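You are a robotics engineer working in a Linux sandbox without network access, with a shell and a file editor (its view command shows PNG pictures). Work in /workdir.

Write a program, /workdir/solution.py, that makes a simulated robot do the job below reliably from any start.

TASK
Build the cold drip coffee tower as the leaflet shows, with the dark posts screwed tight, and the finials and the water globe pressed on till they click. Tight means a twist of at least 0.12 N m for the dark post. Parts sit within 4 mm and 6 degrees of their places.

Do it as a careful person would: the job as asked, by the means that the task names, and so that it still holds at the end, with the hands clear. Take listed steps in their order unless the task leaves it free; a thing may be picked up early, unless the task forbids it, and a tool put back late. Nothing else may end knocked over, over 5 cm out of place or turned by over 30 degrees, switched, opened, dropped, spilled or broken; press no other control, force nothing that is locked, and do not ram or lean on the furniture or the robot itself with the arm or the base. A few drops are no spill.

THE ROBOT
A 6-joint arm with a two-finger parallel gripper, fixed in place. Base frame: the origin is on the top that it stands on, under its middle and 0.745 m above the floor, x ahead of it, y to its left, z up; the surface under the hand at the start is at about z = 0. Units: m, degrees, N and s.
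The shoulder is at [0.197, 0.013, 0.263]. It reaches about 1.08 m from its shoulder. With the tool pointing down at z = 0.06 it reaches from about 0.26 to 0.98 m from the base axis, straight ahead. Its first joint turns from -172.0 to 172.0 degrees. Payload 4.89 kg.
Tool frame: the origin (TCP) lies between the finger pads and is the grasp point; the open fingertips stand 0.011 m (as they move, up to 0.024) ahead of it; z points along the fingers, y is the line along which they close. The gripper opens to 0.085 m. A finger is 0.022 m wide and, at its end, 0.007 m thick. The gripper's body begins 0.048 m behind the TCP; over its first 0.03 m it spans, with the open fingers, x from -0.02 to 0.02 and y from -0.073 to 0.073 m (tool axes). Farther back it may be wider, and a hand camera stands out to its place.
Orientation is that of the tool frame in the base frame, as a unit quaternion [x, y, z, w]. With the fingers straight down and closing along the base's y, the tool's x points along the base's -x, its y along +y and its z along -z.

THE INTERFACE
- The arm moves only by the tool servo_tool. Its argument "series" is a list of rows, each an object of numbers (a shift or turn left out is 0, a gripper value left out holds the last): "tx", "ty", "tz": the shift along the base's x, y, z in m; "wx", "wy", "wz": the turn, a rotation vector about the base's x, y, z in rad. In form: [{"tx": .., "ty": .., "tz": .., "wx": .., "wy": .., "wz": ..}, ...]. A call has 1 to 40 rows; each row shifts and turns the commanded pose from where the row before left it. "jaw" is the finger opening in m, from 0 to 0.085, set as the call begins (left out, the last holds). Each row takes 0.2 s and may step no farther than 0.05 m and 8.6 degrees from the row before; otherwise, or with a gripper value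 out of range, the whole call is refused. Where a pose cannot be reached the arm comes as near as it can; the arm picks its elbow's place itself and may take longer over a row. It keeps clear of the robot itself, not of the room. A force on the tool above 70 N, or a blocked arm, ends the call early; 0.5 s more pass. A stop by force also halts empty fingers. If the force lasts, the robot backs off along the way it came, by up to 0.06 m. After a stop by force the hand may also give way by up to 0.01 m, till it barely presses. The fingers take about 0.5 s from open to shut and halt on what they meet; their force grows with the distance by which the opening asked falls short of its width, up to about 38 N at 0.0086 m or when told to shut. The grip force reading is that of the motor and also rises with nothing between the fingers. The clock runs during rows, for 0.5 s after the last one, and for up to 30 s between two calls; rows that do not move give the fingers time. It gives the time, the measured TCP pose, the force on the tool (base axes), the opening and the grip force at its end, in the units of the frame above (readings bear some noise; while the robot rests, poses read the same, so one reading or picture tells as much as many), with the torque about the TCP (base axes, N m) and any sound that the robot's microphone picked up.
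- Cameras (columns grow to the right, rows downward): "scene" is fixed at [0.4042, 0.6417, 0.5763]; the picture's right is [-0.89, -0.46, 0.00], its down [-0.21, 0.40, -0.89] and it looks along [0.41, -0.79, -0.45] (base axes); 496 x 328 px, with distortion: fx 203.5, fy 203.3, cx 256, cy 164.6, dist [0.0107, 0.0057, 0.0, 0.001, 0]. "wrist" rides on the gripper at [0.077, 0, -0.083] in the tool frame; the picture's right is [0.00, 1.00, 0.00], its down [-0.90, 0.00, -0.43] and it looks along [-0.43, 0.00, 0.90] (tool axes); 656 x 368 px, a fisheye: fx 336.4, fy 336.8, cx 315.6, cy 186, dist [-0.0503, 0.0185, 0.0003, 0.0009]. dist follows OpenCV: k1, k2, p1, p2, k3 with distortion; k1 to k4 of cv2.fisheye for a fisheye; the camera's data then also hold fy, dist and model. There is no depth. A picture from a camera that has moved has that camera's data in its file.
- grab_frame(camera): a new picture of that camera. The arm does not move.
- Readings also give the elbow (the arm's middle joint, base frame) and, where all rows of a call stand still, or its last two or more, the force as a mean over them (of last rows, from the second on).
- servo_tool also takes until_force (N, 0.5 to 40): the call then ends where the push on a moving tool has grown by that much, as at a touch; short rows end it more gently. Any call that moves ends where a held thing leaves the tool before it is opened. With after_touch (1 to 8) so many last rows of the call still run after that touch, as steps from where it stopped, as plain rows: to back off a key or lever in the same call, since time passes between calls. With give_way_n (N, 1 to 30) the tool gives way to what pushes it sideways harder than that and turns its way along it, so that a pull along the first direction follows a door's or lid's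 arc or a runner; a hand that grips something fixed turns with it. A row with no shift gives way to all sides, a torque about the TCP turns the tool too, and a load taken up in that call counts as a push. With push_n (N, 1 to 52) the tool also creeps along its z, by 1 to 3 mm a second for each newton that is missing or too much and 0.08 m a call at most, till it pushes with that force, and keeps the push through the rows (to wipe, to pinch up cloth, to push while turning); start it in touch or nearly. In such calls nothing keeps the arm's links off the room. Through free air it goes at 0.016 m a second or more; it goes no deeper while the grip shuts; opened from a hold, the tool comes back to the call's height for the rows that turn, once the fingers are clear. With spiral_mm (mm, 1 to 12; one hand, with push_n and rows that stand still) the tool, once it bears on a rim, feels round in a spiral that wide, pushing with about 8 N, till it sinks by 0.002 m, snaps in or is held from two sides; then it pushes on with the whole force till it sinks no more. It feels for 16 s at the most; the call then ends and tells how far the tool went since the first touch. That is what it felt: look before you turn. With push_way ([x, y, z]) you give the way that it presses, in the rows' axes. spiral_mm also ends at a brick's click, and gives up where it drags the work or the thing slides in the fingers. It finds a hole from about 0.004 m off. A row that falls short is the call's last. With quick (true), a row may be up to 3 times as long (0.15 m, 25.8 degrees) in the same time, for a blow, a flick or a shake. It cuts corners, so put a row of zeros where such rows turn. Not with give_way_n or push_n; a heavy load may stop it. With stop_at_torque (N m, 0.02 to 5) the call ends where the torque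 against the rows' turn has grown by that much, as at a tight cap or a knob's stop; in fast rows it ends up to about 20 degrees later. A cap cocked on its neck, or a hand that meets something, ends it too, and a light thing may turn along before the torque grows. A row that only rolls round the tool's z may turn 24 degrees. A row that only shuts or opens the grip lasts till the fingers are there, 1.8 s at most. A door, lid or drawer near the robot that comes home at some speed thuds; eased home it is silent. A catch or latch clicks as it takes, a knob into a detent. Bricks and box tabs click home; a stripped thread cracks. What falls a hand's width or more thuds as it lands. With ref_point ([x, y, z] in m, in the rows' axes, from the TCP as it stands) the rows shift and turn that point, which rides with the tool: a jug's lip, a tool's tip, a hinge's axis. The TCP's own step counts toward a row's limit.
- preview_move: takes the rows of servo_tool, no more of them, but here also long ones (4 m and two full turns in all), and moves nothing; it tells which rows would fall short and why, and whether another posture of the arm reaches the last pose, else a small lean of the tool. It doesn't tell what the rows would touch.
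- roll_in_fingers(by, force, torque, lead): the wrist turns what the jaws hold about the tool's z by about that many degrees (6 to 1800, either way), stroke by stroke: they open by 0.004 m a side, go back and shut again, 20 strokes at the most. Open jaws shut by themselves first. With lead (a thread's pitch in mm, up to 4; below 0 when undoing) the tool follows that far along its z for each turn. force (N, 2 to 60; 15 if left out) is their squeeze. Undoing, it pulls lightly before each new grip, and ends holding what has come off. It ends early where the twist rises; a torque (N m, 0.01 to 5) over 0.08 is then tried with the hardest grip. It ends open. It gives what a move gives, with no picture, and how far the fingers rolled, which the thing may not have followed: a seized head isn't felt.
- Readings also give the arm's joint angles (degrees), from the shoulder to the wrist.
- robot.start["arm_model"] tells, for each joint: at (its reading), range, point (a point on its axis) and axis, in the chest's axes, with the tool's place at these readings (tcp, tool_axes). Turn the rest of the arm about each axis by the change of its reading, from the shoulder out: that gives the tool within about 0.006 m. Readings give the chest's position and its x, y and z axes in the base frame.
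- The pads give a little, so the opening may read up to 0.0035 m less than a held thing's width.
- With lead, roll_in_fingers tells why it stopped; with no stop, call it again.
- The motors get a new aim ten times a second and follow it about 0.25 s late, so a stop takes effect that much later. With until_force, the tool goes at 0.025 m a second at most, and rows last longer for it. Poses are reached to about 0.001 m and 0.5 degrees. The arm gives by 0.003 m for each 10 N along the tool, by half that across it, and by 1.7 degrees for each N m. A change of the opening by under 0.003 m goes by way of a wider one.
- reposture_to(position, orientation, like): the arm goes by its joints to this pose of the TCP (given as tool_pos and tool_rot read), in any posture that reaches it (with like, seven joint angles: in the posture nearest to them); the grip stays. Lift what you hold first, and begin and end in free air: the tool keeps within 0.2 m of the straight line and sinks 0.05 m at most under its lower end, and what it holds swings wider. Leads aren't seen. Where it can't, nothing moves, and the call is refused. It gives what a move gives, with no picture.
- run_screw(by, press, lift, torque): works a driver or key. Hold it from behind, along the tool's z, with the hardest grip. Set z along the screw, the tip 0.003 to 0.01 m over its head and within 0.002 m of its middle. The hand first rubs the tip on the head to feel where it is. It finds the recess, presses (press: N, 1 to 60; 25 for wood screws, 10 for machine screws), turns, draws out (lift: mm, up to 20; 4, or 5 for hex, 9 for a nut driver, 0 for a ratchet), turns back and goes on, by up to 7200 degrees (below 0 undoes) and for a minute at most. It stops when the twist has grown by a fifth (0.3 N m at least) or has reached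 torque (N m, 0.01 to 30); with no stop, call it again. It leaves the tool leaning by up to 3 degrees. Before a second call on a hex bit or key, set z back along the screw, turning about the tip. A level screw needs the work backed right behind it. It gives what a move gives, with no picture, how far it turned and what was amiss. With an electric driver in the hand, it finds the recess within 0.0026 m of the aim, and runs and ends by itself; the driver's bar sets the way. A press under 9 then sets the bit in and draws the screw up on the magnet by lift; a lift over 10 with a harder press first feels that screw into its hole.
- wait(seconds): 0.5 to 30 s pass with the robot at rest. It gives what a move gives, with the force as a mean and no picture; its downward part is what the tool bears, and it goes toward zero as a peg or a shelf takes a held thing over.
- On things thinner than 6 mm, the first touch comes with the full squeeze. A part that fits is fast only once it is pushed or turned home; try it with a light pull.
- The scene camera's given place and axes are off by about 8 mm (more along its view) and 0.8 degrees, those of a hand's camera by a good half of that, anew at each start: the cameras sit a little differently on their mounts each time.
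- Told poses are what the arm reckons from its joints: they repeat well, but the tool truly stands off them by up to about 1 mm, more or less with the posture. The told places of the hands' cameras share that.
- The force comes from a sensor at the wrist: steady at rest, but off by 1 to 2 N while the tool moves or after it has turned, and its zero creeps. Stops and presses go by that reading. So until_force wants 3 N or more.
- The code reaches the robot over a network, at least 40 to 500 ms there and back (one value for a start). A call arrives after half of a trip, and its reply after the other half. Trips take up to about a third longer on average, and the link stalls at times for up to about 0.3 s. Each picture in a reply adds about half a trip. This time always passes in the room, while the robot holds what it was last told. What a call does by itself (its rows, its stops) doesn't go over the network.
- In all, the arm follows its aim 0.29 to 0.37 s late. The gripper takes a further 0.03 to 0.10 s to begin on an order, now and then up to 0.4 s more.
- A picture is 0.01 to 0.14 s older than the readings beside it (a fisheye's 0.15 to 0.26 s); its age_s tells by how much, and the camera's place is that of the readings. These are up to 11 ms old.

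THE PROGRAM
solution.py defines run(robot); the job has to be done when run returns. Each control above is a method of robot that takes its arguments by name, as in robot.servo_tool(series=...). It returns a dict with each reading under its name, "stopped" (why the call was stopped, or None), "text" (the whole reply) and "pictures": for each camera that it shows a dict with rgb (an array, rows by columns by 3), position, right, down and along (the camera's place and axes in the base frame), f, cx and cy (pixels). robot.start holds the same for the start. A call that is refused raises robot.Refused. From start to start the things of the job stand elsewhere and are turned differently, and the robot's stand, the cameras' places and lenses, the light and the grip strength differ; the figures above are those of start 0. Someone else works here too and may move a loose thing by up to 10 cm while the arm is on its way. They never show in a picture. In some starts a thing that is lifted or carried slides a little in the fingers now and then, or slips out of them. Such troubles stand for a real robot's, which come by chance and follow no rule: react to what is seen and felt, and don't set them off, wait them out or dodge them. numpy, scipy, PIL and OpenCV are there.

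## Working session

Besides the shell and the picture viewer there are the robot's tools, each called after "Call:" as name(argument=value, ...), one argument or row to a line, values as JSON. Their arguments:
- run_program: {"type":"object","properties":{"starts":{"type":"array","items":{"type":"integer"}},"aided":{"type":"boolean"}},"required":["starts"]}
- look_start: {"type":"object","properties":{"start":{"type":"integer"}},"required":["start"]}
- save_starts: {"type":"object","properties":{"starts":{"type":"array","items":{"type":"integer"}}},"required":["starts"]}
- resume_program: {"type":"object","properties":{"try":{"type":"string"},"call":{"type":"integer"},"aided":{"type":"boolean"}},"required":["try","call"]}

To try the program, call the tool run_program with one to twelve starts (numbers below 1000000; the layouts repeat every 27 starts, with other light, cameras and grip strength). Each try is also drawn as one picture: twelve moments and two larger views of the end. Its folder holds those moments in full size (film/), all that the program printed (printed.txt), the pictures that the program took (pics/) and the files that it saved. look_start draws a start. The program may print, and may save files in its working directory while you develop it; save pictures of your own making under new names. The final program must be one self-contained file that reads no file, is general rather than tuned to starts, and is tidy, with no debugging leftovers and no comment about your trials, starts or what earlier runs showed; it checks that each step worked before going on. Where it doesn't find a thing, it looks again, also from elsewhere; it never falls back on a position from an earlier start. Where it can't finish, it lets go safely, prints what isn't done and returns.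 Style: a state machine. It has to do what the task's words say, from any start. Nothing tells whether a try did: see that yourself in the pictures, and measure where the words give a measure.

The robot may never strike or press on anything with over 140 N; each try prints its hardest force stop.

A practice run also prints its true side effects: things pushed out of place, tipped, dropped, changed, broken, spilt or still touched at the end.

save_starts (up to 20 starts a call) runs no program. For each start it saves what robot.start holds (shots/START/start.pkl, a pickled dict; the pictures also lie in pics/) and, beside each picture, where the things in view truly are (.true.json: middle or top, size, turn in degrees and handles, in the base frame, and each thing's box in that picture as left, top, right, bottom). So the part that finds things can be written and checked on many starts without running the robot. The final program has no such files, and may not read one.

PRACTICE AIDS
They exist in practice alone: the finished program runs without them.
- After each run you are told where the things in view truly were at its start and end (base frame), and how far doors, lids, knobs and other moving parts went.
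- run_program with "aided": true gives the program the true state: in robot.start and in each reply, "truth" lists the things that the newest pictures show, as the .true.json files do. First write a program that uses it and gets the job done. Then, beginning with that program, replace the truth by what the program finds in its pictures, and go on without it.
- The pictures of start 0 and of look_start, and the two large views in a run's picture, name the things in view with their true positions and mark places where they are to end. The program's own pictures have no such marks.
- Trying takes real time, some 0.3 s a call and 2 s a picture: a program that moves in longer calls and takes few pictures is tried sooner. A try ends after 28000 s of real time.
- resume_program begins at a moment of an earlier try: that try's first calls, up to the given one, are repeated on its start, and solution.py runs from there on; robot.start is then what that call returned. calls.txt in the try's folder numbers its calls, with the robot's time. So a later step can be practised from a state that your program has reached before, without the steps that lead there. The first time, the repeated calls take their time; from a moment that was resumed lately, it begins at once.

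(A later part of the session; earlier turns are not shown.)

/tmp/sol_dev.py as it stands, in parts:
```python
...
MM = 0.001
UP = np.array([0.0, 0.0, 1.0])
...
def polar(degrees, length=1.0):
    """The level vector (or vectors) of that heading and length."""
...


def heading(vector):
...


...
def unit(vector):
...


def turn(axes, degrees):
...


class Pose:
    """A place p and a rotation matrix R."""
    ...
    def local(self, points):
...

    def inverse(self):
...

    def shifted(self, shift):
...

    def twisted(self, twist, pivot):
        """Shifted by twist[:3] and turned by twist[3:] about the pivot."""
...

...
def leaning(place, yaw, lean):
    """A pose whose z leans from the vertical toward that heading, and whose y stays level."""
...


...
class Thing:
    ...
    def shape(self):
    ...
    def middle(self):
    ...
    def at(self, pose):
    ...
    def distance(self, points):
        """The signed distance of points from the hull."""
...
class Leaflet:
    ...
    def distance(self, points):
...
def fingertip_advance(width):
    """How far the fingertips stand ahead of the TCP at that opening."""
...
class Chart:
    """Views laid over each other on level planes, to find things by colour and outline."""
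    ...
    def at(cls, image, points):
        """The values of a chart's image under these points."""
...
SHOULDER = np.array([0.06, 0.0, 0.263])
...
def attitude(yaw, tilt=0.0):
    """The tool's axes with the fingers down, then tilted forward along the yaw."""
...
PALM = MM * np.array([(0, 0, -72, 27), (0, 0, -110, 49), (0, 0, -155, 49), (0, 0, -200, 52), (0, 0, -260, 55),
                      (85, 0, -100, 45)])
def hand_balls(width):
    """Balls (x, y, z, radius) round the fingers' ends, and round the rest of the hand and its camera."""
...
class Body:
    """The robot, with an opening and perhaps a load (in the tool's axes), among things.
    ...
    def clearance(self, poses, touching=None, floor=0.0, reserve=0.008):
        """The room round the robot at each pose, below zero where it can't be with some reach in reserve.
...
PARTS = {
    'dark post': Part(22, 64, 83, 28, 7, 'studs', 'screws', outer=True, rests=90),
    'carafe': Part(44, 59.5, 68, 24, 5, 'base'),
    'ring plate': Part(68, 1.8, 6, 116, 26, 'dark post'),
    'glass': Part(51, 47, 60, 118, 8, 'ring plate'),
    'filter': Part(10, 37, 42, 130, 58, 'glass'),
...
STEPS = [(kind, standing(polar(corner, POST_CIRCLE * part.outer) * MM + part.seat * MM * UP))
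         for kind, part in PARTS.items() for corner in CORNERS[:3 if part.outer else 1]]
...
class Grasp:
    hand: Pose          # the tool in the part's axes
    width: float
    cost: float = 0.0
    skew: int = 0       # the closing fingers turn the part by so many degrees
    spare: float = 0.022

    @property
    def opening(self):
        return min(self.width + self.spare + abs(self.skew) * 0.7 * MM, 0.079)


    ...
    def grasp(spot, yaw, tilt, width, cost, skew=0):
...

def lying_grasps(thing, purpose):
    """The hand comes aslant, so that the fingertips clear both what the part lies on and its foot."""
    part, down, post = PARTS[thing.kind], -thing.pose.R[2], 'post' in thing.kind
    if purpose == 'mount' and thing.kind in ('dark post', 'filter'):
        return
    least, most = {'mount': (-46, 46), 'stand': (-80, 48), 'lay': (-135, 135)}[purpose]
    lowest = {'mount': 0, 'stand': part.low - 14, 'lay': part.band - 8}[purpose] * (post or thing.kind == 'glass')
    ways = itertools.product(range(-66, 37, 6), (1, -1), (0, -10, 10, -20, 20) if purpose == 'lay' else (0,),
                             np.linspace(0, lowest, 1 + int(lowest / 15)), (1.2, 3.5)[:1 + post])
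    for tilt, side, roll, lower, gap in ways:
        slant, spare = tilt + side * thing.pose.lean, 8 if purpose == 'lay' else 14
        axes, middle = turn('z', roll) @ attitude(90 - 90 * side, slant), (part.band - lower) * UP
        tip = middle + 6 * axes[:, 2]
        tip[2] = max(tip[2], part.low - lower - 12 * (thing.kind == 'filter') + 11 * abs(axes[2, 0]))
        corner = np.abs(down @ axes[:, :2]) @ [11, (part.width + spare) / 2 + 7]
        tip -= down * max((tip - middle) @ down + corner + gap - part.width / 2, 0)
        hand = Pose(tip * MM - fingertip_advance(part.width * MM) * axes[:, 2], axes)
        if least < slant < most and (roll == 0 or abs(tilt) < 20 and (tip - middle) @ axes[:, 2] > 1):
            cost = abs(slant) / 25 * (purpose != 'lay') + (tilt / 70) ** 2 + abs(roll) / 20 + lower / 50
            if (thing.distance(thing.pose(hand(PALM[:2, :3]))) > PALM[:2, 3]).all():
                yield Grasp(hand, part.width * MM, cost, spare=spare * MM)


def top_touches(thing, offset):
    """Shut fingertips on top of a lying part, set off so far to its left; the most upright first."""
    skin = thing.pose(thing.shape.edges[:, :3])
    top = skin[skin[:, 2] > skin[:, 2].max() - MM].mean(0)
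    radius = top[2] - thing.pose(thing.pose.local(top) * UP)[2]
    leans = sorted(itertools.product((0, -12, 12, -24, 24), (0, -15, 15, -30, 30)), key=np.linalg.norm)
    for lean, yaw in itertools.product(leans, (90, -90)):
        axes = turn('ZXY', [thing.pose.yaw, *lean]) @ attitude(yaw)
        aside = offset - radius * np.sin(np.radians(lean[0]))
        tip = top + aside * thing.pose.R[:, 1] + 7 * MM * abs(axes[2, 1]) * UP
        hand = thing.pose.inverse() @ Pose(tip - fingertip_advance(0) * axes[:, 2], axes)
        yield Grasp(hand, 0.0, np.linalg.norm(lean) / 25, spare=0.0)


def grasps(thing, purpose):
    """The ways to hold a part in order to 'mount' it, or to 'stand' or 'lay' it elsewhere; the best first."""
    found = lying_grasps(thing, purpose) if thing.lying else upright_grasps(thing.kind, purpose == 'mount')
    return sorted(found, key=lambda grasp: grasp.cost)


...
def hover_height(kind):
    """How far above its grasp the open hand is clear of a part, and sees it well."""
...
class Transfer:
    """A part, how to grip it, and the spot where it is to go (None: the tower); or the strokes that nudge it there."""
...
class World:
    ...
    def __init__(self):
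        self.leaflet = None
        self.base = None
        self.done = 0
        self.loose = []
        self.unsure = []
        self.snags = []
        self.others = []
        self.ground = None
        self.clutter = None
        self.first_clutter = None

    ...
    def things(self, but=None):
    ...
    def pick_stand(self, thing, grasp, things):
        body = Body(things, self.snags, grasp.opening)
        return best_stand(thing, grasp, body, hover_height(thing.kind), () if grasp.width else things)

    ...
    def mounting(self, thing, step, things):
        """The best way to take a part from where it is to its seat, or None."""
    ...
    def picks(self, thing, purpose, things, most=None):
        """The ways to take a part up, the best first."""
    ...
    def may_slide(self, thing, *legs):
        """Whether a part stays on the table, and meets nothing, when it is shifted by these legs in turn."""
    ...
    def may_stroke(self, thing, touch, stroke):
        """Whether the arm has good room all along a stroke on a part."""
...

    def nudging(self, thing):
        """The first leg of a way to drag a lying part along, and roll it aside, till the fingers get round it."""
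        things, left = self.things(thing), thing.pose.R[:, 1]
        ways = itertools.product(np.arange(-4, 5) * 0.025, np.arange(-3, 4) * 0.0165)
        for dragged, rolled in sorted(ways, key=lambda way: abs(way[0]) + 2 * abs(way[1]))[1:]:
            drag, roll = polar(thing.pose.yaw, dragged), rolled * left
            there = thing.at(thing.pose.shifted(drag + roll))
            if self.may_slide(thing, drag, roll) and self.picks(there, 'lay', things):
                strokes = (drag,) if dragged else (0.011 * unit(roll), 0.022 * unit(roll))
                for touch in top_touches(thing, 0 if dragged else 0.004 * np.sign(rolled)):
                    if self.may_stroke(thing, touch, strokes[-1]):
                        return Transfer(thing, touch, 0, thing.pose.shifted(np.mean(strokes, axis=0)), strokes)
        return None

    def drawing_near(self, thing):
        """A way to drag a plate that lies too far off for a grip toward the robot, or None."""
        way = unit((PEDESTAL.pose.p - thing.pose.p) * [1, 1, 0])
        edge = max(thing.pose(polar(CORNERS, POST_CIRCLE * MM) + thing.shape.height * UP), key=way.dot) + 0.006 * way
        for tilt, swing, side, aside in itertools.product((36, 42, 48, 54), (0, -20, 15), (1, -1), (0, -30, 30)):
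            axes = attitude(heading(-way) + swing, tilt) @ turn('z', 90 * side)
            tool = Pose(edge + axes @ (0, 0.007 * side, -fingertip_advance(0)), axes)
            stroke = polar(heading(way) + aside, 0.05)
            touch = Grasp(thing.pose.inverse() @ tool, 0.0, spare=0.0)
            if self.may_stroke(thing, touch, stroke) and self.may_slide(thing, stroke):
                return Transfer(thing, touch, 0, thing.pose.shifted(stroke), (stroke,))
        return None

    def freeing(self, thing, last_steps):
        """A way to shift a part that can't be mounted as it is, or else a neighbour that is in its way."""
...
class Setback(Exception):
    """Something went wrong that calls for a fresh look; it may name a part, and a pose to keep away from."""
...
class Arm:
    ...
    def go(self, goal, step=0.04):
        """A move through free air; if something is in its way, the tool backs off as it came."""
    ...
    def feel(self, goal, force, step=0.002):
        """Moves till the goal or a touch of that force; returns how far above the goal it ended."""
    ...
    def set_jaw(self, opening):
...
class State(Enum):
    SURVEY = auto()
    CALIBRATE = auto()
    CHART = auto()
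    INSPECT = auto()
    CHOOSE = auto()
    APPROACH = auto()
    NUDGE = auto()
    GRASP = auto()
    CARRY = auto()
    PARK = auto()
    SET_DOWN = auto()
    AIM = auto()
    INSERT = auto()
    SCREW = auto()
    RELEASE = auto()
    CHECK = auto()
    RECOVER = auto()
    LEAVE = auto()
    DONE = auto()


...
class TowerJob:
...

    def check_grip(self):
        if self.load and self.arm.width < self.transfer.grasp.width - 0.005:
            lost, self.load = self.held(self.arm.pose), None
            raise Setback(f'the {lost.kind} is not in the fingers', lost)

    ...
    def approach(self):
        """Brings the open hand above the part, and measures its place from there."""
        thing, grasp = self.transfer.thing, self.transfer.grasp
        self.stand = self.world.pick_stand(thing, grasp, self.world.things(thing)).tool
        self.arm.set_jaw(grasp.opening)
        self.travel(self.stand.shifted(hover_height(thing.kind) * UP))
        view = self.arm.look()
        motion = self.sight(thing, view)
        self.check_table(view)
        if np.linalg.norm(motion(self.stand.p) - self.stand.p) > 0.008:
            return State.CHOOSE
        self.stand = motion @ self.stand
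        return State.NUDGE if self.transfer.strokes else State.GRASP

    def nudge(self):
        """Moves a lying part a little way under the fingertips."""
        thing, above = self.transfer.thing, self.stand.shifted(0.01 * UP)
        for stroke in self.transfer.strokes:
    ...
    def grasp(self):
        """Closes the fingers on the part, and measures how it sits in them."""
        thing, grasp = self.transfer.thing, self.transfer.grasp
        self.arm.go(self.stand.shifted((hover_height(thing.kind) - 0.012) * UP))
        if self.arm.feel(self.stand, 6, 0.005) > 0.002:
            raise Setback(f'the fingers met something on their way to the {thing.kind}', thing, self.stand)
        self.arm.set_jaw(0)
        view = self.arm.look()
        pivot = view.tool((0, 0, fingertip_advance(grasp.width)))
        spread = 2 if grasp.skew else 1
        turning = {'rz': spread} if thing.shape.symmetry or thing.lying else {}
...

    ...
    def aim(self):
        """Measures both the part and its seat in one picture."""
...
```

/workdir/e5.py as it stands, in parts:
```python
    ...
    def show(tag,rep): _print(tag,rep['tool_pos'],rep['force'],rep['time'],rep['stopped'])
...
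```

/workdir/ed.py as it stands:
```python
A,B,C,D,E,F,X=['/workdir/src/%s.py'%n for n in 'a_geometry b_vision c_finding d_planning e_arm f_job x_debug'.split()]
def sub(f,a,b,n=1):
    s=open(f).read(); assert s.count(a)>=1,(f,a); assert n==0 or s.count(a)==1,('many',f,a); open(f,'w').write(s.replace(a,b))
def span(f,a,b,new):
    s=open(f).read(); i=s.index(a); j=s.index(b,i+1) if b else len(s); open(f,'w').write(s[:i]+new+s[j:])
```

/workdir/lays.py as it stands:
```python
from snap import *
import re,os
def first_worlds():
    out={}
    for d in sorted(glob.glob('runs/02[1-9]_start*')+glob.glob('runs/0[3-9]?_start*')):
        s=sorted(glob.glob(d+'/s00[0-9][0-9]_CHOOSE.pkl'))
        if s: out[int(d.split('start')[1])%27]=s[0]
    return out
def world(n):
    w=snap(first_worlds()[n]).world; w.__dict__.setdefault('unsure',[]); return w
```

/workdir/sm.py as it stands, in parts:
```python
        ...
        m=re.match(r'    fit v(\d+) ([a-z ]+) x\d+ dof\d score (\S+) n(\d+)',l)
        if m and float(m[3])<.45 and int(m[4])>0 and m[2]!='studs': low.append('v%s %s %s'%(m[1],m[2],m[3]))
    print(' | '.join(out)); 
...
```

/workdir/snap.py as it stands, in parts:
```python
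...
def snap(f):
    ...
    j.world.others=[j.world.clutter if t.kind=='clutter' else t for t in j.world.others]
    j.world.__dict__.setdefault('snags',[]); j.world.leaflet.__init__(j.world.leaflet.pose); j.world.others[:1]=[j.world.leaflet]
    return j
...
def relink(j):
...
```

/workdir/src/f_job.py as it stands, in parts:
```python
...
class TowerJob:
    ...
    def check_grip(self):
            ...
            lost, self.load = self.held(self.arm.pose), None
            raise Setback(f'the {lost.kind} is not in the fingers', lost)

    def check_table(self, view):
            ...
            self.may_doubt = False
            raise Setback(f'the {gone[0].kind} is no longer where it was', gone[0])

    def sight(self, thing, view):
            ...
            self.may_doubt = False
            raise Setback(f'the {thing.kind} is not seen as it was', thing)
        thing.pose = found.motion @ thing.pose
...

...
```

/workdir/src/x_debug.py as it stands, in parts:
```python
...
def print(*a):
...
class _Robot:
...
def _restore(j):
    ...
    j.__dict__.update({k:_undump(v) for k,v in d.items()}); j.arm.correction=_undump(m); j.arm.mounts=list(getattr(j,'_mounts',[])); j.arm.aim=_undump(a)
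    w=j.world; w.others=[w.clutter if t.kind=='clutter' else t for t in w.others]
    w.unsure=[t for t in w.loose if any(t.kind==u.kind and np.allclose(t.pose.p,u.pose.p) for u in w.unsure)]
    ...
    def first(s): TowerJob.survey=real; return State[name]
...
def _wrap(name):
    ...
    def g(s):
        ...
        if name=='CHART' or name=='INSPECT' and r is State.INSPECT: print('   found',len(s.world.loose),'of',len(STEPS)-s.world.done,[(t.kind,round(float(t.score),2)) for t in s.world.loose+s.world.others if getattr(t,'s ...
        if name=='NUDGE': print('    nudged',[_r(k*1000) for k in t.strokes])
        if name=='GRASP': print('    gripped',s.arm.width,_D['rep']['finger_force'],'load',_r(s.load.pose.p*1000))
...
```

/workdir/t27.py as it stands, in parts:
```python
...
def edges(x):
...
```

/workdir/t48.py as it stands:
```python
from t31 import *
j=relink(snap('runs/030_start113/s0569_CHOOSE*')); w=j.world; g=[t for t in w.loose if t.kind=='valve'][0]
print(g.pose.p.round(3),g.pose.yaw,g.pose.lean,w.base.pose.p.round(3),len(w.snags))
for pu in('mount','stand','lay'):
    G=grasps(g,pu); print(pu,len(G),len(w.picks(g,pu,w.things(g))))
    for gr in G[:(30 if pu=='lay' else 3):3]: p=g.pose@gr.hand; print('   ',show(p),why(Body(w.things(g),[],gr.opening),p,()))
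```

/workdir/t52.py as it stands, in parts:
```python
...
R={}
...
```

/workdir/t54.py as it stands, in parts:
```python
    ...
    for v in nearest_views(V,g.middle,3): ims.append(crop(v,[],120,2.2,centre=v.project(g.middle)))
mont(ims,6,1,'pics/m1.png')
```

View /workdir/runs/030_start113/film/09_1703s.png

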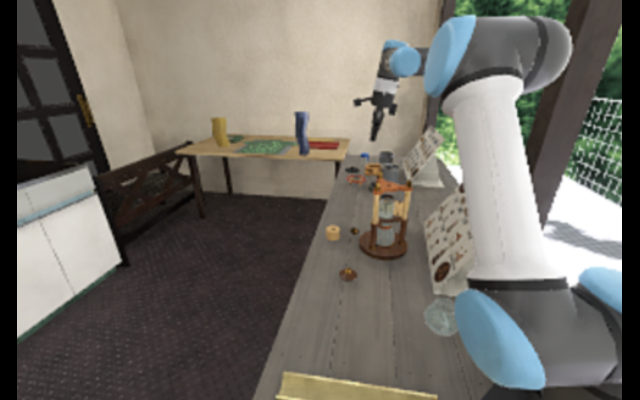

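```bash
cd /workdir && cat t42.py; cat drop.py; ls runs | tail -30; grep -h "LYING" runs/02[6-9]*/log.txt runs/030*/log.txt | grep -v "step 15 valve \[0.8[01]" | cut -c1-150
```

```text
from lays import *
from t31 import why
F=first_worlds()
for n in sorted(F)[int(sys.argv[1])::2]:
    w=world(n); o=[]; t0=time.time(); at=survey_poses(0)[2]
    for _ in range(40):
        if w.done==len(STEPS): break
        u=w.next_transfer()
        if not u: o.append('STUCK at %d'%w.done); break
        oth=w.things(u.thing); pk=w.pick_stand(u.thing,u.grasp,oth)
        if u.spot: o.append('%d:%s %s m%.2f'%(w.done,'DRAG' if u.strokes else 'shift',u.thing.kind,pk.merit)); u.thing.pose=u.spot
        else:
            pl=w.seat_stand(w.done,u.grasp,oth)
            if min(pk.merit,pl.merit)<.2: o.append('%d:%s low %.2f/%.2f'%(w.done,u.thing.kind,pk.merit,pl.merit))
            w.loose.remove(u.thing); w.done+=1
    print(n,'%.0fs'%(time.time()-t0),' | '.join(o),flush=True)

# ---- development only: drops of my own, to practise the recovery
_rng=None; _plan={}
_carry=TowerJob.carry
def _carry2(s):
    global _rng
    if _rng is None:
        _rng=np.random.default_rng(int(abs(s.world.base.pose.p[0]*1e6)))
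        for steps,p in (((0,1,2),.45),((8,9,10),.6),((6,),.2),((3,5,7,16,17),.4),((12,13,14),1),((15,),1)):
            if _rng.random()<p: _plan[int(_rng.choice(steps))]=1
        print('plan of own drops',sorted(_plan))
    if s.load and s.load.kind==STEPS[s.world.done][0] and _plan.pop(s.world.done,0):
        k=s.load.kind; post='post' in k
        s.arm.go(s.arm.aim.shifted(UP*(.035 if post else .03)),.02); s.check_grip()
        for tries in range(12):
            ang=np.radians(_rng.uniform(2,7) if post else _rng.uniform(15,40))*_rng.choice([-1,1])
            side=polar(_rng.uniform(0,360),.012)
            goal=s.arm.aim.twisted(np.r_[side+UP*(0 if post else .01),-ang*s.arm.aim.R[:,1]],s.arm.aim.p)
            if s.body().clearance(between(s.arm.aim,goal,.01,4),()).min()>.004: s.arm.go(goal,.02); break
        print('OWN DROP',k); s.arm.set_jaw(s.arm.width+.012); s.arm.rest(); s.rise(); s.arm.set_jaw(0); s.check_grip()
    return _carry(s)
TowerJob.carry=_carry2
026_start26
026_start4
026_start5
026_start8
027_start23
029_start100
029_start101
029_start102
029_start103
029_start104
029_start105
029_start106
029_start107
029_start108
029_start109
029_start110
029_start111
030_start112
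030_start113
030_start114
030_start115
030_start116
030_start117
030_start118
030_start119
030_start120
030_start121
030_start122
030_start123
032_start112
== step 2 dark post [0.804 -0.400 0.031] tilt -102 skew 0 spot [0.630 -0.065 0.011] lean 90 LYING 90 call 200 t 637.3
== step 2 dark post [0.630 -0.064 0.011] tilt 42 skew 0 spot [0.510 0.130 0.000] lean 0 LYING 90 call 224 t 699.4
== step 9 pale post [0.685 -0.376 0.021] tilt 2 skew 0  LYING 10 call 415 t 1134.8
== step 14 finial [0.506 -0.125 0.007] tilt 12 skew 0 spot [0.500 -0.101 0.007] lean 57 LYING 57 call 653 t 1612.5
== step 14 finial [0.499 -0.099 0.009] tilt 120 skew 0 spot [0.495 -0.095 0.009] lean 90 LYING 90 call 699 t 1700.4
== step 14 finial [0.494 -0.093 0.009] tilt 36 skew 0  LYING 90 call 723 t 1756.0
== step 15 valve [0.458 -0.027 0.001] tilt -68 skew 0 spot [0.480 -0.065 0.001] lean 68 LYING 68 call 798 t 1894.8
== step 15 valve [0.480 -0.065 0.001] tilt -32 skew 0  LYING 68 call 821 t 1945.0
== step 15 valve [0.550 0.012 0.002] tilt 45 skew 0  LYING 69 call 558 t 1270.8
== step 2 dark post [0.844 -0.317 0.011] tilt -78 skew 0 spot [0.615 0.160 0.000] lean 0 LYING 90 call 172 t 518.8
== step 14 finial [0.635 0.060 0.009] tilt 30 skew 0  LYING 90 call 589 t 1329.8
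== step 14 finial [0.643 0.002 0.009] tilt 30 skew 0  LYING 90 call 632 t 1398.1
== step 15 valve [0.861 -0.085 0.002] tilt 56 skew 0 spot [0.810 -0.215 0.001] lean 68 LYING 68 call 706 t 1518.1
== step 14 finial [0.483 0.174 0.009] tilt -66 skew 0 spot [0.525 0.070 0.000] lean 0 LYING 90 call 529 t 1159.4
== step 15 valve [0.579 0.050 0.002] tilt 15 skew 0  LYING 69 call 629 t 1320.5
== step 14 finial [0.330 -0.035 0.009] tilt 30 skew 0  LYING 90 call 507 t 1117.2
== step 14 finial [0.329 -0.036 0.009] tilt 30 skew 0  LYING 90 call 544 t 1181.2
== step 14 finial [0.658 0.052 0.009] tilt 30 skew 0  LYING 90 call 612 t 1286.2
== step 15 valve [0.752 -0.014 0.002] tilt -32 skew 0  LYING 68 call 687 t 1399.0
== step 2 dark post [0.875 -0.343 0.011] tilt -102 skew 0 spot [0.420 0.010 0.011] lean 90 LYING 90 call 168 t 510.7
== step 2 dark post [0.429 0.010 0.011] tilt -78 skew 0 spot [0.540 0.220 0.000] lean 0 LYING 90 call 192 t 552.9
== step 14 finial [0.515 0.178 0.009] tilt -60 skew 0 spot [0.540 0.115 0.000] lean 0 LYING 90 call 623 t 1369.1
== step 2 dark post [0.850 -0.378 0.031] tilt 102 skew 0 spot [0.420 -0.065 0.011] lean 90 LYING 90 call 221 t 711.4
== step 2 dark post [0.409 -0.052 0.011] tilt 30 skew 0 spot [0.510 -0.170 0.000] lean 0 LYING 90 call 438 t 1378.3
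== step 14 finial [0.781 -0.009 0.009] tilt -72 skew 0 spot [0.660 -0.005 0.000] lean 0 LYING 90 call 943 t 2535.8
== step 15 valve [0.458 -0.034 0.013] tilt 39 skew 0  LYING 87 call 511 t 1062.2
== step 15 valve [0.456 -0.037 0.001] tilt 20 skew 0  LYING 68 call 547 t 1121.8
== step 15 valve [0.902 -0.422 0.001] tilt 62 skew 0 spot [0.825 -0.260 0.001] lean 68 LYING 68 call 465 t 1030.8
== step 15 valve [0.902 -0.422 0.001] tilt 74 skew 0 spot [0.810 -0.290 0.001] lean 68 LYING 68 call 504 t 1102.3
== step 15 valve [0.902 -0.421 0.001] tilt -68 skew 0 spot [0.855 -0.290 0.001] lean 68 LYING 68 call 543 t 1173.2
== step 15 valve [0.902 -0.421 0.001] tilt 86 skew 0 spot [0.810 -0.290 0.001] lean 68 LYING 68 call 581 t 1239.8
== step 15 valve [0.902 -0.421 0.001] tilt -80 skew 0 spot [0.810 -0.290 0.001] lean 68 LYING 68 call 620 t 1310.5
== step 15 valve [0.902 -0.421 0.001] tilt 12 skew 0 spot [0.913 -0.399 0.001] lean 68 LYING 68 call 658 t 1376.1
== step 15 valve [0.915 -0.400 0.001] tilt 68 skew 0 spot [0.855 -0.290 0.001] lean 68 LYING 68 call 673 t 1406.4
== step 15 valve [0.856 -0.290 0.001] tilt 44 skew 0  LYING 68 call 697 t 1442.6
```

```bash
cd /workdir && cat lays.py; cat > t55.py <<'EOF'
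# Monte Carlo of lying parts: t55.py half count [kinds]
from lays import *
from t31 import why
import collections
F=first_worlds()
def scene(seed,kinds=None):
    r=np.random.default_rng(seed)
    kinds=kinds or ['valve']*4+['finial']*3+['dark post']*2+['pale post']*2+['lid','glass','filter','globe','carafe']
    kind=kinds[r.integers(len(kinds))]; n=sorted(F)[r.integers(len(F))]; w=world(n)
    steps=[i for i,(k,_) in enumerate(STEPS) if k==kind]; step=steps[r.integers(len(steps))]
    for i in range(step): w.loose.remove([t for t in w.loose if t.kind==STEPS[i][0]][0])
    w.done=step; t=[t for t in w.loose if t.kind==kind][0]; home=t.pose.p*[1,1,0]
    lean={'valve':68,'lid':125,'filter':68,'globe':75,'carafe':90}.get(kind,90)
    for _ in range(500):
        p=home+(w.base.pose.p-home)*r.uniform(0,1)+r.normal(0,.07,3)*[1,1,0]
        pose=leaning(p,r.uniform(0,360),lean); pose=pose.shifted(-pose(t.shape.edges[:,:3])[:,2].min()*UP)
        pts=pose(t.shape.edges[::7,:3])
        gap=min(o.distance(pts).min() for o in w.things(t))
        if gap>-.001 and Chart.at(w.ground,pts).min()>0: break
    t.pose=pose; return w,t,n,gap
def outcome(w,t):
    w.loose=[o for o in w.loose]
    u=w.mounting(t,w.done,w.things(t))
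    if u: return 'mount',u
    last={kind: step for step, (kind, _) in enumerate(STEPS) if step >= w.done}
    u=w.freeing(t,last)
    return ('none' if not u else 'nudge' if u.strokes else 'other' if u.thing is not t else 'lay' if u.spot.lean>1 else 'stand'),u
if __name__=='__main__':
    C=collections.Counter()
    for seed in range(int(sys.argv[1]),int(sys.argv[2]),2):
        w,t,n,gap=scene(seed,sys.argv[3:] ); t0=time.time(); o,u=outcome(w,t); C[t.kind,o]+=1
        if o in('none','nudge') or time.time()-t0>25:
            near=min(w.things(t),key=lambda o:o.distance(t.middle))
            print(seed,t.kind,o,'lay',n,t.middle.round(2),'gap %.3f'%gap,near.kind,'%.0fs'%(time.time()-t0),flush=True)
    print(sorted(C.items()))
EOF
(timeout 550 python t55.py 0 160 > o1.txt 2>&1 &) ; timeout 550 python t55.py 1 160 > o2.txt 2>&1; sleep 5; cat o1.txt o2.txt
```

```text
from snap import *
import re,os
def first_worlds():
    out={}
    for d in sorted(glob.glob('runs/02[1-9]_start*')+glob.glob('runs/0[3-9]?_start*')):
        s=sorted(glob.glob(d+'/s00[0-9][0-9]_CHOOSE.pkl'))
        if s: out[int(d.split('start')[1])%27]=s[0]
    return out
def world(n):
    w=snap(first_worlds()[n]).world; w.__dict__.setdefault('unsure',[]); return w
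4 lid nudge lay 25 [0.7  0.03 0.02] gap 0.100 block 1s
8 lid nudge lay 8 [ 0.65 -0.03  0.02] gap 0.019 base 1s
24 finial nudge lay 8 [ 0.57 -0.18  0.01] gap 0.003 base 0s
36 finial nudge lay 4 [ 0.61 -0.1   0.01] gap 0.007 base 0s
60 valve nudge lay 8 [ 0.77 -0.2   0.01] gap 0.015 base 1s
68 dark post nudge lay 13 [ 0.81 -0.12  0.01] gap 0.002 block 4s
78 lid nudge lay 11 [0.6  0.16 0.02] gap 0.217 clutter 1s
82 lid nudge lay 26 [0.46 0.11 0.02] gap 0.145 clutter 1s
104 lid nudge lay 22 [ 0.58 -0.1   0.02] gap 0.020 base 1s
128 lid nudge lay 17 [ 0.43 -0.04  0.02] gap 0.084 leaflet 1s
130 lid nudge lay 12 [0.43 0.06 0.02] gap 0.183 base 1s
[(('carafe', 'lay'), 2), (('carafe', 'stand'), 4), (('dark post', 'lay'), 6), (('dark post', 'nudge'), 1), (('dark post', 'stand'), 6), (('filter', 'lay'), 1), (('filter', 'stand'), 5), (('finial', 'lay'), 1), (('finial', 'mount'), 4), (('finial', 'nudge'), 2), (('finial', 'other'), 1), (('finial', 'stand'), 3), (('glass', 'lay'), 2), (('glass', 'mount'), 2), (('glass', 'stand'), 1), (('globe', 'lay'), 1), (('globe', 'mount'), 5), (('lid', 'nudge'), 7), (('pale post', 'lay'), 2), (('pale post', 'stand'), 9), (('valve', 'lay'), 5), (('valve', 'mount'), 8), (('valve', 'nudge'), 1), (('valve', 'other'), 1)]
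1 dark post nudge lay 13 [ 0.71 -0.29  0.01] gap 0.001 rack 10s
11 valve nudge lay 3 [ 0.76 -0.12  0.01] gap 0.015 base 1s
17 lid nudge lay 22 [ 0.48 -0.    0.02] gap 0.130 leaflet 1s
21 finial nudge lay 21 [ 0.7  -0.07  0.01] gap 0.007 base 1s
43 dark post none lay 17 [ 0.7  -0.57  0.01] gap 0.036 leaflet 39s
77 valve nudge lay 21 [ 0.85 -0.19  0.01] gap 0.061 base 2s
83 lid nudge lay 8 [ 0.53 -0.04  0.02] gap 0.069 base 1s
85 lid nudge lay 1 [0.43 0.   0.02] gap 0.100 base 1s
91 lid nudge lay 7 [0.41 0.12 0.02] gap 0.138 base 1s
105 finial nudge lay 17 [ 0.75 -0.15  0.01] gap 0.009 base 0s
119 finial nudge lay 25 [ 0.59 -0.12  0.01] gap 0.008 base 0s
151 lid nudge lay 13 [0.4  0.05 0.02] gap 0.112 leaflet 1s
153 lid nudge lay 25 [0.66 0.01 0.02] gap 0.107 base 1s
[(('carafe', 'lay'), 1), (('carafe', 'mount'), 4), (('carafe', 'other'), 1), (('dark post', 'lay'), 8), (('dark post', 'none'), 1), (('dark post', 'nudge'), 1), (('dark post', 'other'), 2), (('dark post', 'stand'), 6), (('filter', 'stand'), 2), (('finial', 'lay'), 2), (('finial', 'nudge'), 3), (('finial', 'stand'), 6), (('glass', 'mount'), 2), (('glass', 'stand'), 2), (('globe', 'mount'), 4), (('globe', 'stand'), 3), (('lid', 'nudge'), 6), (('pale post', 'lay'), 3), (('pale post', 'mount'), 1), (('pale post', 'stand'), 2), (('valve', 'lay'), 13), (('valve', 'mount'), 5), (('valve', 'nudge'), 2)]
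```

```bash
cd /workdir && for d in runs/01[9]_* runs/02[01]_* runs/027* runs/029* runs/030*; do f=$d/log.txt; [ -f $f ] || f=$d/printed.txt; s=$(grep -h -E "not in the fingers|no longer where|not seen as it was" $f | sed -E 's/^([A-Z_]+): the /\1:/; s/ is not in the fingers/ DROP/; s/ is no longer where it was/ gone/; s/ is not seen as it was/ unseen/' | uniq -c | tr -s ' ' | tr '\n' ';'); sl=$(grep -c "SLID" $f); [ -n "$s" ] && echo "$d slid=$sl $s"; done
```

```text
runs/019_start1 slid=0  1 RECOVER:dish DROP;
runs/021_start10 slid=4  1 RECOVER:ring plate DROP; 1 RECOVER:valve plate DROP;
runs/021_start12 slid=0  1 RECOVER:valve DROP; 1 APPROACH:valve gone;
runs/021_start13 slid=1  1 RECOVER:ring plate DROP; 1 APPROACH:dish gone; 1 RECOVER:valve plate DROP; 1 RECOVER:valve DROP;
runs/021_start15 slid=1  1 RECOVER:pale post DROP;
runs/021_start16 slid=1  1 RECOVER:lid DROP;
runs/021_start2 slid=0  1 APPROACH:finial gone;
runs/021_start4 slid=6  1 APPROACH:finial gone; 1 RECOVER:finial DROP;
runs/021_start7 slid=2  1 RECOVER:dish DROP;
runs/029_start100 slid=1  1 APPROACH:carafe unseen;
runs/029_start101 slid=3  1 CARRY:valve DROP; 1 APPROACH:valve unseen;
runs/029_start103 slid=3  1 CARRY:ring plate DROP; 1 CARRY:valve plate DROP;
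runs/029_start105 slid=0  1 CARRY:valve plate DROP;
runs/029_start107 slid=0  1 APPROACH:glass unseen;
runs/029_start108 slid=3  1 CARRY:valve DROP;
runs/029_start109 slid=2  1 CARRY:dark post DROP; 2 CARRY:ring plate DROP;
runs/030_start113 slid=3  1 CARRY:valve DROP; 13 CHECK:valve unseen;
runs/030_start115 slid=3  1 CARRY:finial DROP; 1 CARRY:lid DROP;
runs/030_start118 slid=0  1 APPROACH:lid unseen;
```

```bash
cd /workdir && cp -r src keep/src_v8a && python - <<'EOF'
from ed import *
sub(D,"""    spare: float = 0.022

""","""    spare: float = 0.022
    presses: bool = False   # the shut fingertips bear down on the part

""")
span(D,"def lying_grasps","def grasps(",'''def lying_grasps(thing, purpose):
    """The hand comes aslant, so that the fingertips clear both what the part lies on and its foot."""
    part, down, post = PARTS[thing.kind], -thing.pose.R[2], 'post' in thing.kind
    if purpose == 'mount' and thing.kind in ('dark post', 'filter'):
        return
    least, most = {'mount': (-46, 46), 'stand': (-80, 48), 'lay': (-135, 135)}[purpose]
    lowest = {'mount': 0, 'stand': part.low - 14, 'lay': part.band - 8}[purpose] * (post or thing.kind == 'glass')
    twists = [(0, 0)]
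    if purpose == 'lay':
        twists += [(roll, 0) for roll in (-10, 10, -20, 20)] + [(0, skew) for skew in (-12, 12, -24, 24) if not post]
    ways = itertools.product(range(-66, 37, 6), (1, -1), twists,
                             np.linspace(0, lowest, 1 + int(lowest / 15)), (1.2, 3.5)[:1 + post])
    for tilt, side, (roll, skew), lower, gap in ways:
        slant, spare = tilt + side * thing.pose.lean, 8 if purpose == 'lay' else 14
        axes, middle = turn('z', roll) @ attitude(90 - 90 * side, slant), (part.band - lower) * UP
        tip = middle + 6 * axes[:, 2]
        tip[2] = max(tip[2], part.low - lower - 12 * (thing.kind == 'filter') + 11 * abs(axes[2, 0]))
        corner = np.abs(down @ axes[:, :2]) @ [11, (part.width + spare) / 2 + 7]
        tip -= down * max((tip - middle) @ down + corner + gap - part.width / 2, 0)
        hand = Pose(tip * MM - fingertip_advance(part.width * MM) * axes[:, 2], axes)
        hand = hand.twisted(np.r_[0, 0, 0, -np.radians(skew) * down], middle * MM)
        if least < slant < most and (roll == 0 or abs(tilt) < 20 and (tip - middle) @ axes[:, 2] > 1):
            cost = abs(slant) / 25 * (purpose != 'lay') + (tilt / 70) ** 2 + abs(roll) / 20 + abs(skew) / 24
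            if (thing.distance(thing.pose(hand(PALM[:2, :3]))) > PALM[:2, 3]).all():
                yield Grasp(hand, part.width * MM, cost + lower / 50, skew, spare * MM)


# How the hand may lean, about two level axes, to nudge a part; the most upright first.
LEANS = sorted(itertools.product((0, -12, 12, -24, 24), (0, -15, 15, -30, 30)), key=np.linalg.norm)


def top_touches(thing, offset):
    """Shut fingertips on top of a lying part, set off so far to its left."""
    skin = thing.pose(thing.shape.edges[:, :3])
    top = skin[skin[:, 2] > skin[:, 2].max() - MM].mean(0)
    radius = top[2] - thing.pose(thing.pose.local(top) * UP)[2]
    for lean, yaw in itertools.product(LEANS, (90, -90)):
        axes = turn('ZXY', [thing.pose.yaw, *lean]) @ attitude(yaw)
        aside = offset - radius * np.sin(np.radians(lean[0]))
        tip = top + aside * thing.pose.R[:, 1] + 7 * MM * abs(axes[2, 1]) * UP
        hand = thing.pose.inverse() @ Pose(tip - fingertip_advance(0) * axes[:, 2], axes)
        yield Grasp(hand, 0.0, spare=0.0, presses=True)


def side_touches(thing, way):
    """Shut fingertips low behind a lying part that is to be pushed that way, with room to come down there."""
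    ends, floor = hand_balls(0)[0], thing.pose(thing.shape.edges[:, :3])[:, 2].min()
    backs = np.arange(0, 0.12, 0.002)[:, None] * -way
    for lean, yaw in itertools.product(LEANS, (90, -90, 0, 180)):
        axes = turn('ZXY', [heading(way), *lean]) @ attitude(yaw)
        tip = thing.middle * [1, 1, 0] + (floor + np.abs(axes[2, :2]) @ [0.011, 0.007] + 0.002) * UP
        tool = Pose(tip - fingertip_advance(0) * axes[:, 2], axes)
        balls = tool(ends[:, :3]) + (backs[:, None] + np.outer((0, 0.01, 0.02), UP))[:, :, None]
        clear = (thing.distance(balls) > ends[:, 3]).all((1, 2))
        yield Grasp(thing.pose.inverse() @ tool.shifted(backs[clear.argmax()]), 0.0, spare=0.0)


''')
sub(D,"hover_height(thing.kind), () if grasp.width else things)","hover_height(thing.kind), things if grasp.presses else ())")
sub(D,"touch = Grasp(thing.pose.inverse() @ tool, 0.0, spare=0.0)","touch = Grasp(thing.pose.inverse() @ tool, 0.0, spare=0.0, presses=True)")
span(D,"    def nudging(self","    def drawing_near",'''    def first_nudge(self, thing, leg):
        """A way to push a lying part by a leg, along or across it; else to drag or roll it from on top; or None."""
        way, left = unit(leg), thing.pose.R[:, 1]
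        tries = sum(np.linalg.norm(place - thing.middle) < 0.006 and way @ went > 0.9 for place, went in self.nudges)
        rolls = abs(way @ left) > 0.5
        strokes = (0.011 * way, 0.022 * way) if rolls else (leg,)
        means = [(side_touches(thing, way), (leg + 0.004 * way,), leg),
                 (top_touches(thing, 0.004 * (way @ left)), strokes, np.mean(strokes, axis=0))]
        found = [next((Transfer(thing, touch, 0, thing.pose.shifted(shift), strokes) for touch in touches
                       if self.may_stroke(thing, touch, strokes[-1])), None) for touches, strokes, shift in means]
        return next(iter([nudge for nudge in found if nudge][tries:]), None)

    def nudging(self, thing):
        """The first leg of a way to shift a lying part along and aside till the fingers get round it."""
        ways = itertools.product(np.arange(-4, 5) * 0.025, np.arange(-3, 4) * 0.0165)
        for along, aside in sorted(ways, key=lambda way: abs(way[0]) + 2 * abs(way[1]))[1:]:
            legs = [polar(thing.pose.yaw, along), aside * thing.pose.R[:, 1]]
            there = thing.at(thing.pose.shifted(sum(legs)))
            if self.may_slide(thing, *legs) and self.picks(there, 'lay', self.things(thing)):
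                nudge = self.first_nudge(thing, legs[along == 0])
                if nudge:
                    return nudge
        return None

''')
sub(D,"legs[along == 0]","legs[0 if along else 1]")
sub(D,"""        self.snags = []
        self.others""","""        self.snags = []
        self.nudges = []
        self.others""")
sub(F,"""    NUDGE = auto()
""","""    PUSH = auto()
    DRAG = auto()
""")
sub(F,"""        return State.NUDGE if self.transfer.strokes else State.GRASP

    def nudge(self):
        \"\"\"Moves a lying part a little way under the fingertips.\"\"\"
""","""        if not self.transfer.strokes:
            return State.GRASP
        self.world.nudges.append((thing.middle, unit(self.transfer.strokes[0])))
        return State.DRAG if grasp.presses else State.PUSH

    def push(self):
        \"\"\"Moves a lying part a little way in front of the fingertips.\"\"\"
        thing, stroke = self.transfer.thing, self.transfer.strokes[0]
        self.reach_down()
        self.arm.feel(self.stand.shifted(stroke), 6)
        self.arm.go(self.arm.aim.shifted(-0.003 * unit(stroke)))
        thing.pose = self.transfer.spot
        self.arm.go(self.arm.aim.shifted(hover_height(thing.kind) * UP), 0.02)
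        return State.CHECK

    def drag(self):
        \"\"\"Moves a lying part a little way under the fingertips.\"\"\"
""")
sub(F,"""        self.arm.go(self.stand.shifted((hover_height(thing.kind) - 0.012) * UP))
        if self.arm.feel(self.stand, 6, 0.005) > 0.002:
            raise Setback(f'the fingers met something on their way to the {thing.kind}', thing, self.stand)
        self.arm.set_jaw(0)
""","""        self.reach_down()
        self.arm.set_jaw(0)
""")
sub(F,"""    def check_grip(self):
""","""    def reach_down(self):
        thing = self.transfer.thing
        self.arm.go(self.stand.shifted((hover_height(thing.kind) - 0.012) * UP))
        if self.arm.feel(self.stand, 6, 0.005) > 0.002:
            raise Setback(f'the fingers met something on their way to the {thing.kind}', thing, self.stand)

    def check_grip(self):
""")
sub(X,"if name=='NUDGE':","if name in('PUSH','DRAG'):")
sub(X,"    w=j.world; w.others=","    w=j.world; w.__dict__.setdefault('nudges',[]); w.others=")
sub('/workdir/snap.py',"j.world.__dict__.setdefault('snags',[]);","j.world.__dict__.setdefault('snags',[]); j.world.__dict__.setdefault('nudges',[]);")
sub('/workdir/t55.py',"'nudge' if u.strokes","('drag' if u.grasp.presses else 'push') if u.strokes")
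sub('/workdir/t55.py',"o in('none','nudge')","o in('none','drag','push')")
sub('/workdir/t55.py',"+['lid','glass',","+['glass',")
EOF
python t48.py | head -8
(timeout 550 python t55.py 0 300 valve finial > o1.txt 2>&1 &) ; timeout 550 python t55.py 1 200 valve finial "dark post" "pale post" > o2.txt 2>&1; sleep 5; cat o1.txt o2.txt
```

```text
[ 0.813 -0.134  0.002] 161.30368317839316 67.81416462104097 [ 0.652 -0.185  0.   ] 0
mount 11 0
    [ 0.765 -0.118  0.022] yaw 161 tilt -66 roll 179 span 0.497 -0.005 [('self', -1.0), ('base', -1.0), ('studs', -1.0)]
stand 17 0
    [ 0.765 -0.118  0.022] yaw 161 tilt -66 roll 179 span 0.497 -0.005 [('self', -1.0), ('base', -1.0), ('studs', -1.0)]
lay 228 0
    [ 0.775 -0.122  0.035] yaw 161 tilt 0 roll 178 span 0.613 -0.004 [('self', -1.0), ('base', -1.0), ('studs', -1.0)]
    [ 0.777 -0.122  0.035] yaw -19 tilt -6 roll -2 span 0.642 0.172 [('finial', -0.013), ('valve plate', -0.009), ('finial', -0.005)]
60 valve push lay 8 [ 0.77 -0.2   0.01] gap 0.015 base 2s
80 finial drag lay 19 [ 0.6  -0.11  0.01] gap 0.001 base 2s
88 finial drag lay 5 [ 0.59 -0.11  0.01] gap 0.004 base 2s
110 finial drag lay 25 [ 0.73 -0.15  0.01] gap 0.008 base 1s
124 finial push lay 21 [ 0.6  -0.1   0.01] gap 0.009 base 1s
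140 finial drag lay 18 [ 0.8  -0.28  0.01] gap 0.011 rack 1s
160 valve push lay 14 [ 0.8  -0.25  0.01] gap 0.071 base 3s
172 valve drag lay 4 [ 0.78 -0.05  0.01] gap 0.000 block 1s
214 valve drag lay 2 [ 0.77 -0.12  0.01] gap 0.012 base 2s
226 finial none lay 18 [ 0.59 -0.22  0.01] gap 0.004 base 13s
242 finial drag lay 2 [ 0.58 -0.23  0.01] gap 0.005 base 1s
246 finial push lay 6 [ 0.68 -0.13  0.01] gap 0.015 base 1s
248 finial push lay 17 [ 0.77 -0.12  0.01] gap 0.016 block 1s
276 finial push lay 22 [ 0.56 -0.17  0.01] gap 0.011 base 1s
286 valve drag lay 11 [ 0.77 -0.13  0.01] gap 0.008 base 1s
288 valve drag lay 19 [ 0.95 -0.2   0.01] gap 0.147 block 3s
[(('finial', 'drag'), 5), (('finial', 'lay'), 29), (('finial', 'mount'), 28), (('finial', 'none'), 1), (('finial', 'other'), 1), (('finial', 'push'), 4), (('finial', 'stand'), 18), (('valve', 'drag'), 4), (('valve', 'lay'), 30), (('valve', 'mount'), 28), (('valve', 'push'), 2)]
11 valve push lay 3 [ 0.76 -0.12  0.01] gap 0.015 base 3s
13 pale post none lay 23 [ 0.62 -0.52  0.01] gap 0.030 leaflet 26s
21 finial drag lay 21 [ 0.7  -0.07  0.01] gap 0.007 base 3s
37 valve push lay 19 [ 0.87 -0.17  0.01] gap 0.062 block 3s
43 dark post none lay 17 [ 0.7  -0.57  0.01] gap 0.036 leaflet 44s
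73 pale post none lay 13 [ 0.77 -0.21  0.01] gap -0.001 base 13s
105 finial push lay 17 [ 0.75 -0.15  0.01] gap 0.009 base 1s
115 dark post drag lay 18 [ 0.67 -0.31  0.01] gap 0.004 rack 9s
119 finial drag lay 25 [ 0.59 -0.12  0.01] gap 0.008 base 2s
143 pale post none lay 11 [ 0.63 -0.56  0.01] gap 0.010 leaflet 23s
167 pale post drag lay 3 [ 0.78 -0.6   0.01] gap 0.024 rack 23s
193 dark post none lay 13 [ 0.6  -0.26  0.01] gap 0.003 base 14s
[(('dark post', 'drag'), 1), (('dark post', 'lay'), 10), (('dark post', 'none'), 2), (('dark post', 'other'), 2), (('dark post', 'stand'), 12), (('finial', 'drag'), 2), (('finial', 'lay'), 7), (('finial', 'mount'), 7), (('finial', 'push'), 1), (('finial', 'stand'), 8), (('pale post', 'drag'), 1), (('pale post', 'lay'), 14), (('pale post', 'none'), 3), (('pale post', 'stand'), 9), (('valve', 'lay'), 13), (('valve', 'mount'), 6), (('valve', 'push'), 2)]
```

```bash
cd /workdir && cat > t56.py <<'EOF'
# top-down plots of Monte Carlo scenes: t56.py seed:kinds ...
from t55 import *
from mont import mont
def plot(w,t,u=None,title='',R=.25):
    S=400; c=t.middle; g=np.dstack([*np.meshgrid(np.linspace(R,-R,S),np.linspace(R,-R,S),indexing='ij'),np.zeros((S,S))])+c*[1,1,0]
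    im=np.full((S,S,3),230,np.uint8); im[Chart.at(w.ground,g)<=0]=(120,120,120)
    for z in (.005,.02,.05,.12,.235,.3):
        for o in w.things():
            m=o.distance(g[::2,::2]+z*UP).repeat(2,0).repeat(2,1)<0
            im[m]=(255,0,0) if o is t else (int(200-z*600),int(200-z*400),255 if o.kind!='clutter' else 120)
    px=lambda p:(int((R-(p[1]-c[1]))/2/R*S),int((R-(p[0]-c[0]))/2/R*S))
    if u:
        tool=w.pick_stand(u.thing,u.grasp,w.things(u.thing)).tool
        cv2.line(im,px(tool((0,0,.024))),px(tool((0,0,-.24))),(0,150,0),2); cv2.line(im,px(tool((0,0,-.1))),px(tool((.085,0,-.1))),(200,150,0),2)
        if u.strokes: cv2.arrowedLine(im,px(tool((0,0,.024))),px(tool((0,0,.024))+u.strokes[-1]),(0,0,0),1)
    cv2.line(im,px(c),px(c+unit(SHOULDER-c)*.5),(180,180,180),1)
    cv2.putText(im,title,(5,15),0,.45,(0,0,0)); return im
def best(w,t,n=4):
    out=[]
    for gr in grasps(t,'lay'):
        p=t.pose@gr.hand; b=Body(w.things(t),[],gr.opening); out.append((b.clearance([p,p.shifted(hover_height(t.kind)*UP)],()).min(),gr,p,b))
    for c,gr,p,b in sorted(out,key=lambda x:-x[0])[:n]: print('   %.4f'%c,show(p),'skew',gr.skew,why(b,p,()))
if __name__=='__main__':
    ims=[]
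    for a in sys.argv[1:]:
        if a=='113':
            w=relink(snap('runs/030_start113/s0569_CHOOSE*')).world; t=[t for t in w.loose if t.kind=='valve'][0]
        else:
            s=int(a); w,t,n,gap=scene(s,['valve','finial','dark post','pale post'][:4 if s%2 else 2])
        o,u=outcome(w,t); print(a,t.kind,o); best(w,t,2); ims.append(plot(w,t,u,'%s %s %s'%(a,t.kind,o)))
    from PIL import Image
    while len(ims)%4: ims.append(ims[0]*0)
    Image.fromarray(np.vstack([np.hstack(ims[i:i+4]) for i in range(0,len(ims),4)])).save('pics/m1.png')
EOF
python t56.py 113 172 214 286 288 226 13 43 73 143 193 160
```

```text
113 valve push
   -0.0064 [ 0.77  -0.117  0.034] yaw -31 tilt 24 roll 11 span 0.525 0.163 skew -12 [('block', -0.006), ('valve plate', 0.001), ('pale post', 0.004)]
   -0.0064 [ 0.769 -0.116  0.032] yaw -31 tilt 30 roll 11 span 0.510 0.163 skew -12 [('block', -0.006), ('valve plate', 0.004), ('base', 0.009)]
172 valve drag
   -0.0072 [ 0.78  -0.048  0.03 ] yaw -19 tilt 36 roll 4 span 0.498 0.17 skew -24 [('block', -0.007), ('self', 0.016), ('base', 0.016)]
   -0.0085 [ 0.782 -0.048  0.032] yaw -19 tilt 30 roll 5 span 0.511 0.169 skew -24 [('block', -0.008), ('pale post', 0.023), ('dish', 0.029)]
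214 valve drag
   -0.0049 [ 0.784 -0.145  0.03 ] yaw -62 tilt -42 roll 26 span 0.759 0.056 skew 0 [('base', -0.005), ('pale post', 0.001), ('dark post', 0.003)]
   -0.0067 [ 0.787 -0.142  0.031] yaw -50 tilt -36 roll 20 span 0.762 0.053 skew 12 [('base', -0.007), ('pale post', -0.002), ('finial', -0.0)]
286 valve drag
   -0.0018 [ 0.792 -0.147  0.032] yaw -25 tilt -30 roll 3 span 0.768 0.047 skew 24 [('base', -0.002), ('block', 0.001), ('finial', 0.012)]
   -0.0018 [ 0.793 -0.147  0.031] yaw -25 tilt -36 roll 2 span 0.796 0.019 skew 24 [('base', -0.002), ('block', 0.001), ('finial', 0.002)]
288 valve drag
   0.0297 [ 0.952 -0.204  0.03 ] yaw -117 tilt -36 roll 86 span 0.782 0.033 skew 24 [('self', 0.03), ('base', 0.03), ('studs', 0.03)]
   0.0258 [ 0.951 -0.206  0.029] yaw -117 tilt -42 roll 84 span 0.781 0.034 skew 24 [('self', 0.026), ('base', 0.026), ('studs', 0.026)]
226 finial none
   -0.0035 [ 0.578 -0.215  0.026] yaw 165 tilt -48 roll 158 span 0.321 0.016 skew 0 [('base', -0.003), ('leaflet', 0.002), ('dark post', 0.012)]
   -0.0035 [ 0.579 -0.215  0.027] yaw 165 tilt -42 roll 157 span 0.322 0.017 skew 0 [('base', -0.003), ('pale post', 0.002), ('ring plate', 0.008)]
13 pale post none
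   -0.0244 [ 0.625 -0.534  0.031] yaw -80 tilt -0 roll 34 span 0.721 0.094 skew 0 [('leaflet', -0.024), ('self', 0.025), ('base', 0.025)]
   -0.0244 [ 0.625 -0.534  0.031] yaw 100 tilt 0 roll -146 span 0.721 0.028 skew 0 [('leaflet', -0.024), ('self', 0.025), ('base', 0.025)]
43 dark post none
   -0.0104 [ 0.709 -0.526  0.033] yaw 91 tilt -12 roll -133 span 0.760 0.041 skew 0 [('leaflet', -0.01), ('pale post', -0.002), ('rack', 0.02)]
   -0.0108 [ 0.709 -0.513  0.032] yaw 91 tilt -6 roll -132 span 0.770 0.042 skew 0 [('leaflet', -0.011), ('pale post', -0.004), ('rack', 0.014)]
73 pale post none
   -0.0063 [ 0.786 -0.188  0.031] yaw 61 tilt -0 roll -87 span 0.726 0.087 skew 0 [('base', -0.006), ('ring plate', -0.002), ('dark post', 0.002)]
   -0.0063 [ 0.786 -0.188  0.031] yaw -119 tilt 0 roll 93 span 0.726 0.081 skew 0 [('base', -0.006), ('ring plate', -0.002), ('dark post', 0.002)]
143 pale post none
   -0.0268 [ 0.666 -0.519  0.031] yaw -127 tilt -0 roll 79 span 0.776 0.039 skew 0 [('leaflet', -0.027), ('self', 0.025), ('base', 0.025)]
   -0.0268 [ 0.666 -0.519  0.031] yaw 53 tilt 0 roll -101 span 0.776 0.039 skew 0 [('leaflet', -0.027), ('self', 0.025), ('base', 0.025)]
193 dark post none
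   -0.0060 [ 0.578 -0.25   0.032] yaw -16 tilt 6 roll -19 span 0.428 0.155 skew 0 [('dark post', -0.006), ('base', 0.002), ('leaflet', 0.006)]
   -0.0079 [ 0.591 -0.254  0.033] yaw -16 tilt 12 roll -21 span 0.419 0.153 skew 0 [('dark post', -0.008), ('leaflet', -0.005), ('base', -0.004)]
160 valve push
   0.0332 [ 0.799 -0.244  0.032] yaw -70 tilt -30 roll 33 span 0.757 0.058 skew 24 []
   0.0320 [ 0.798 -0.245  0.032] yaw -82 tilt -30 roll 43 span 0.734 0.081 skew 12 []
```

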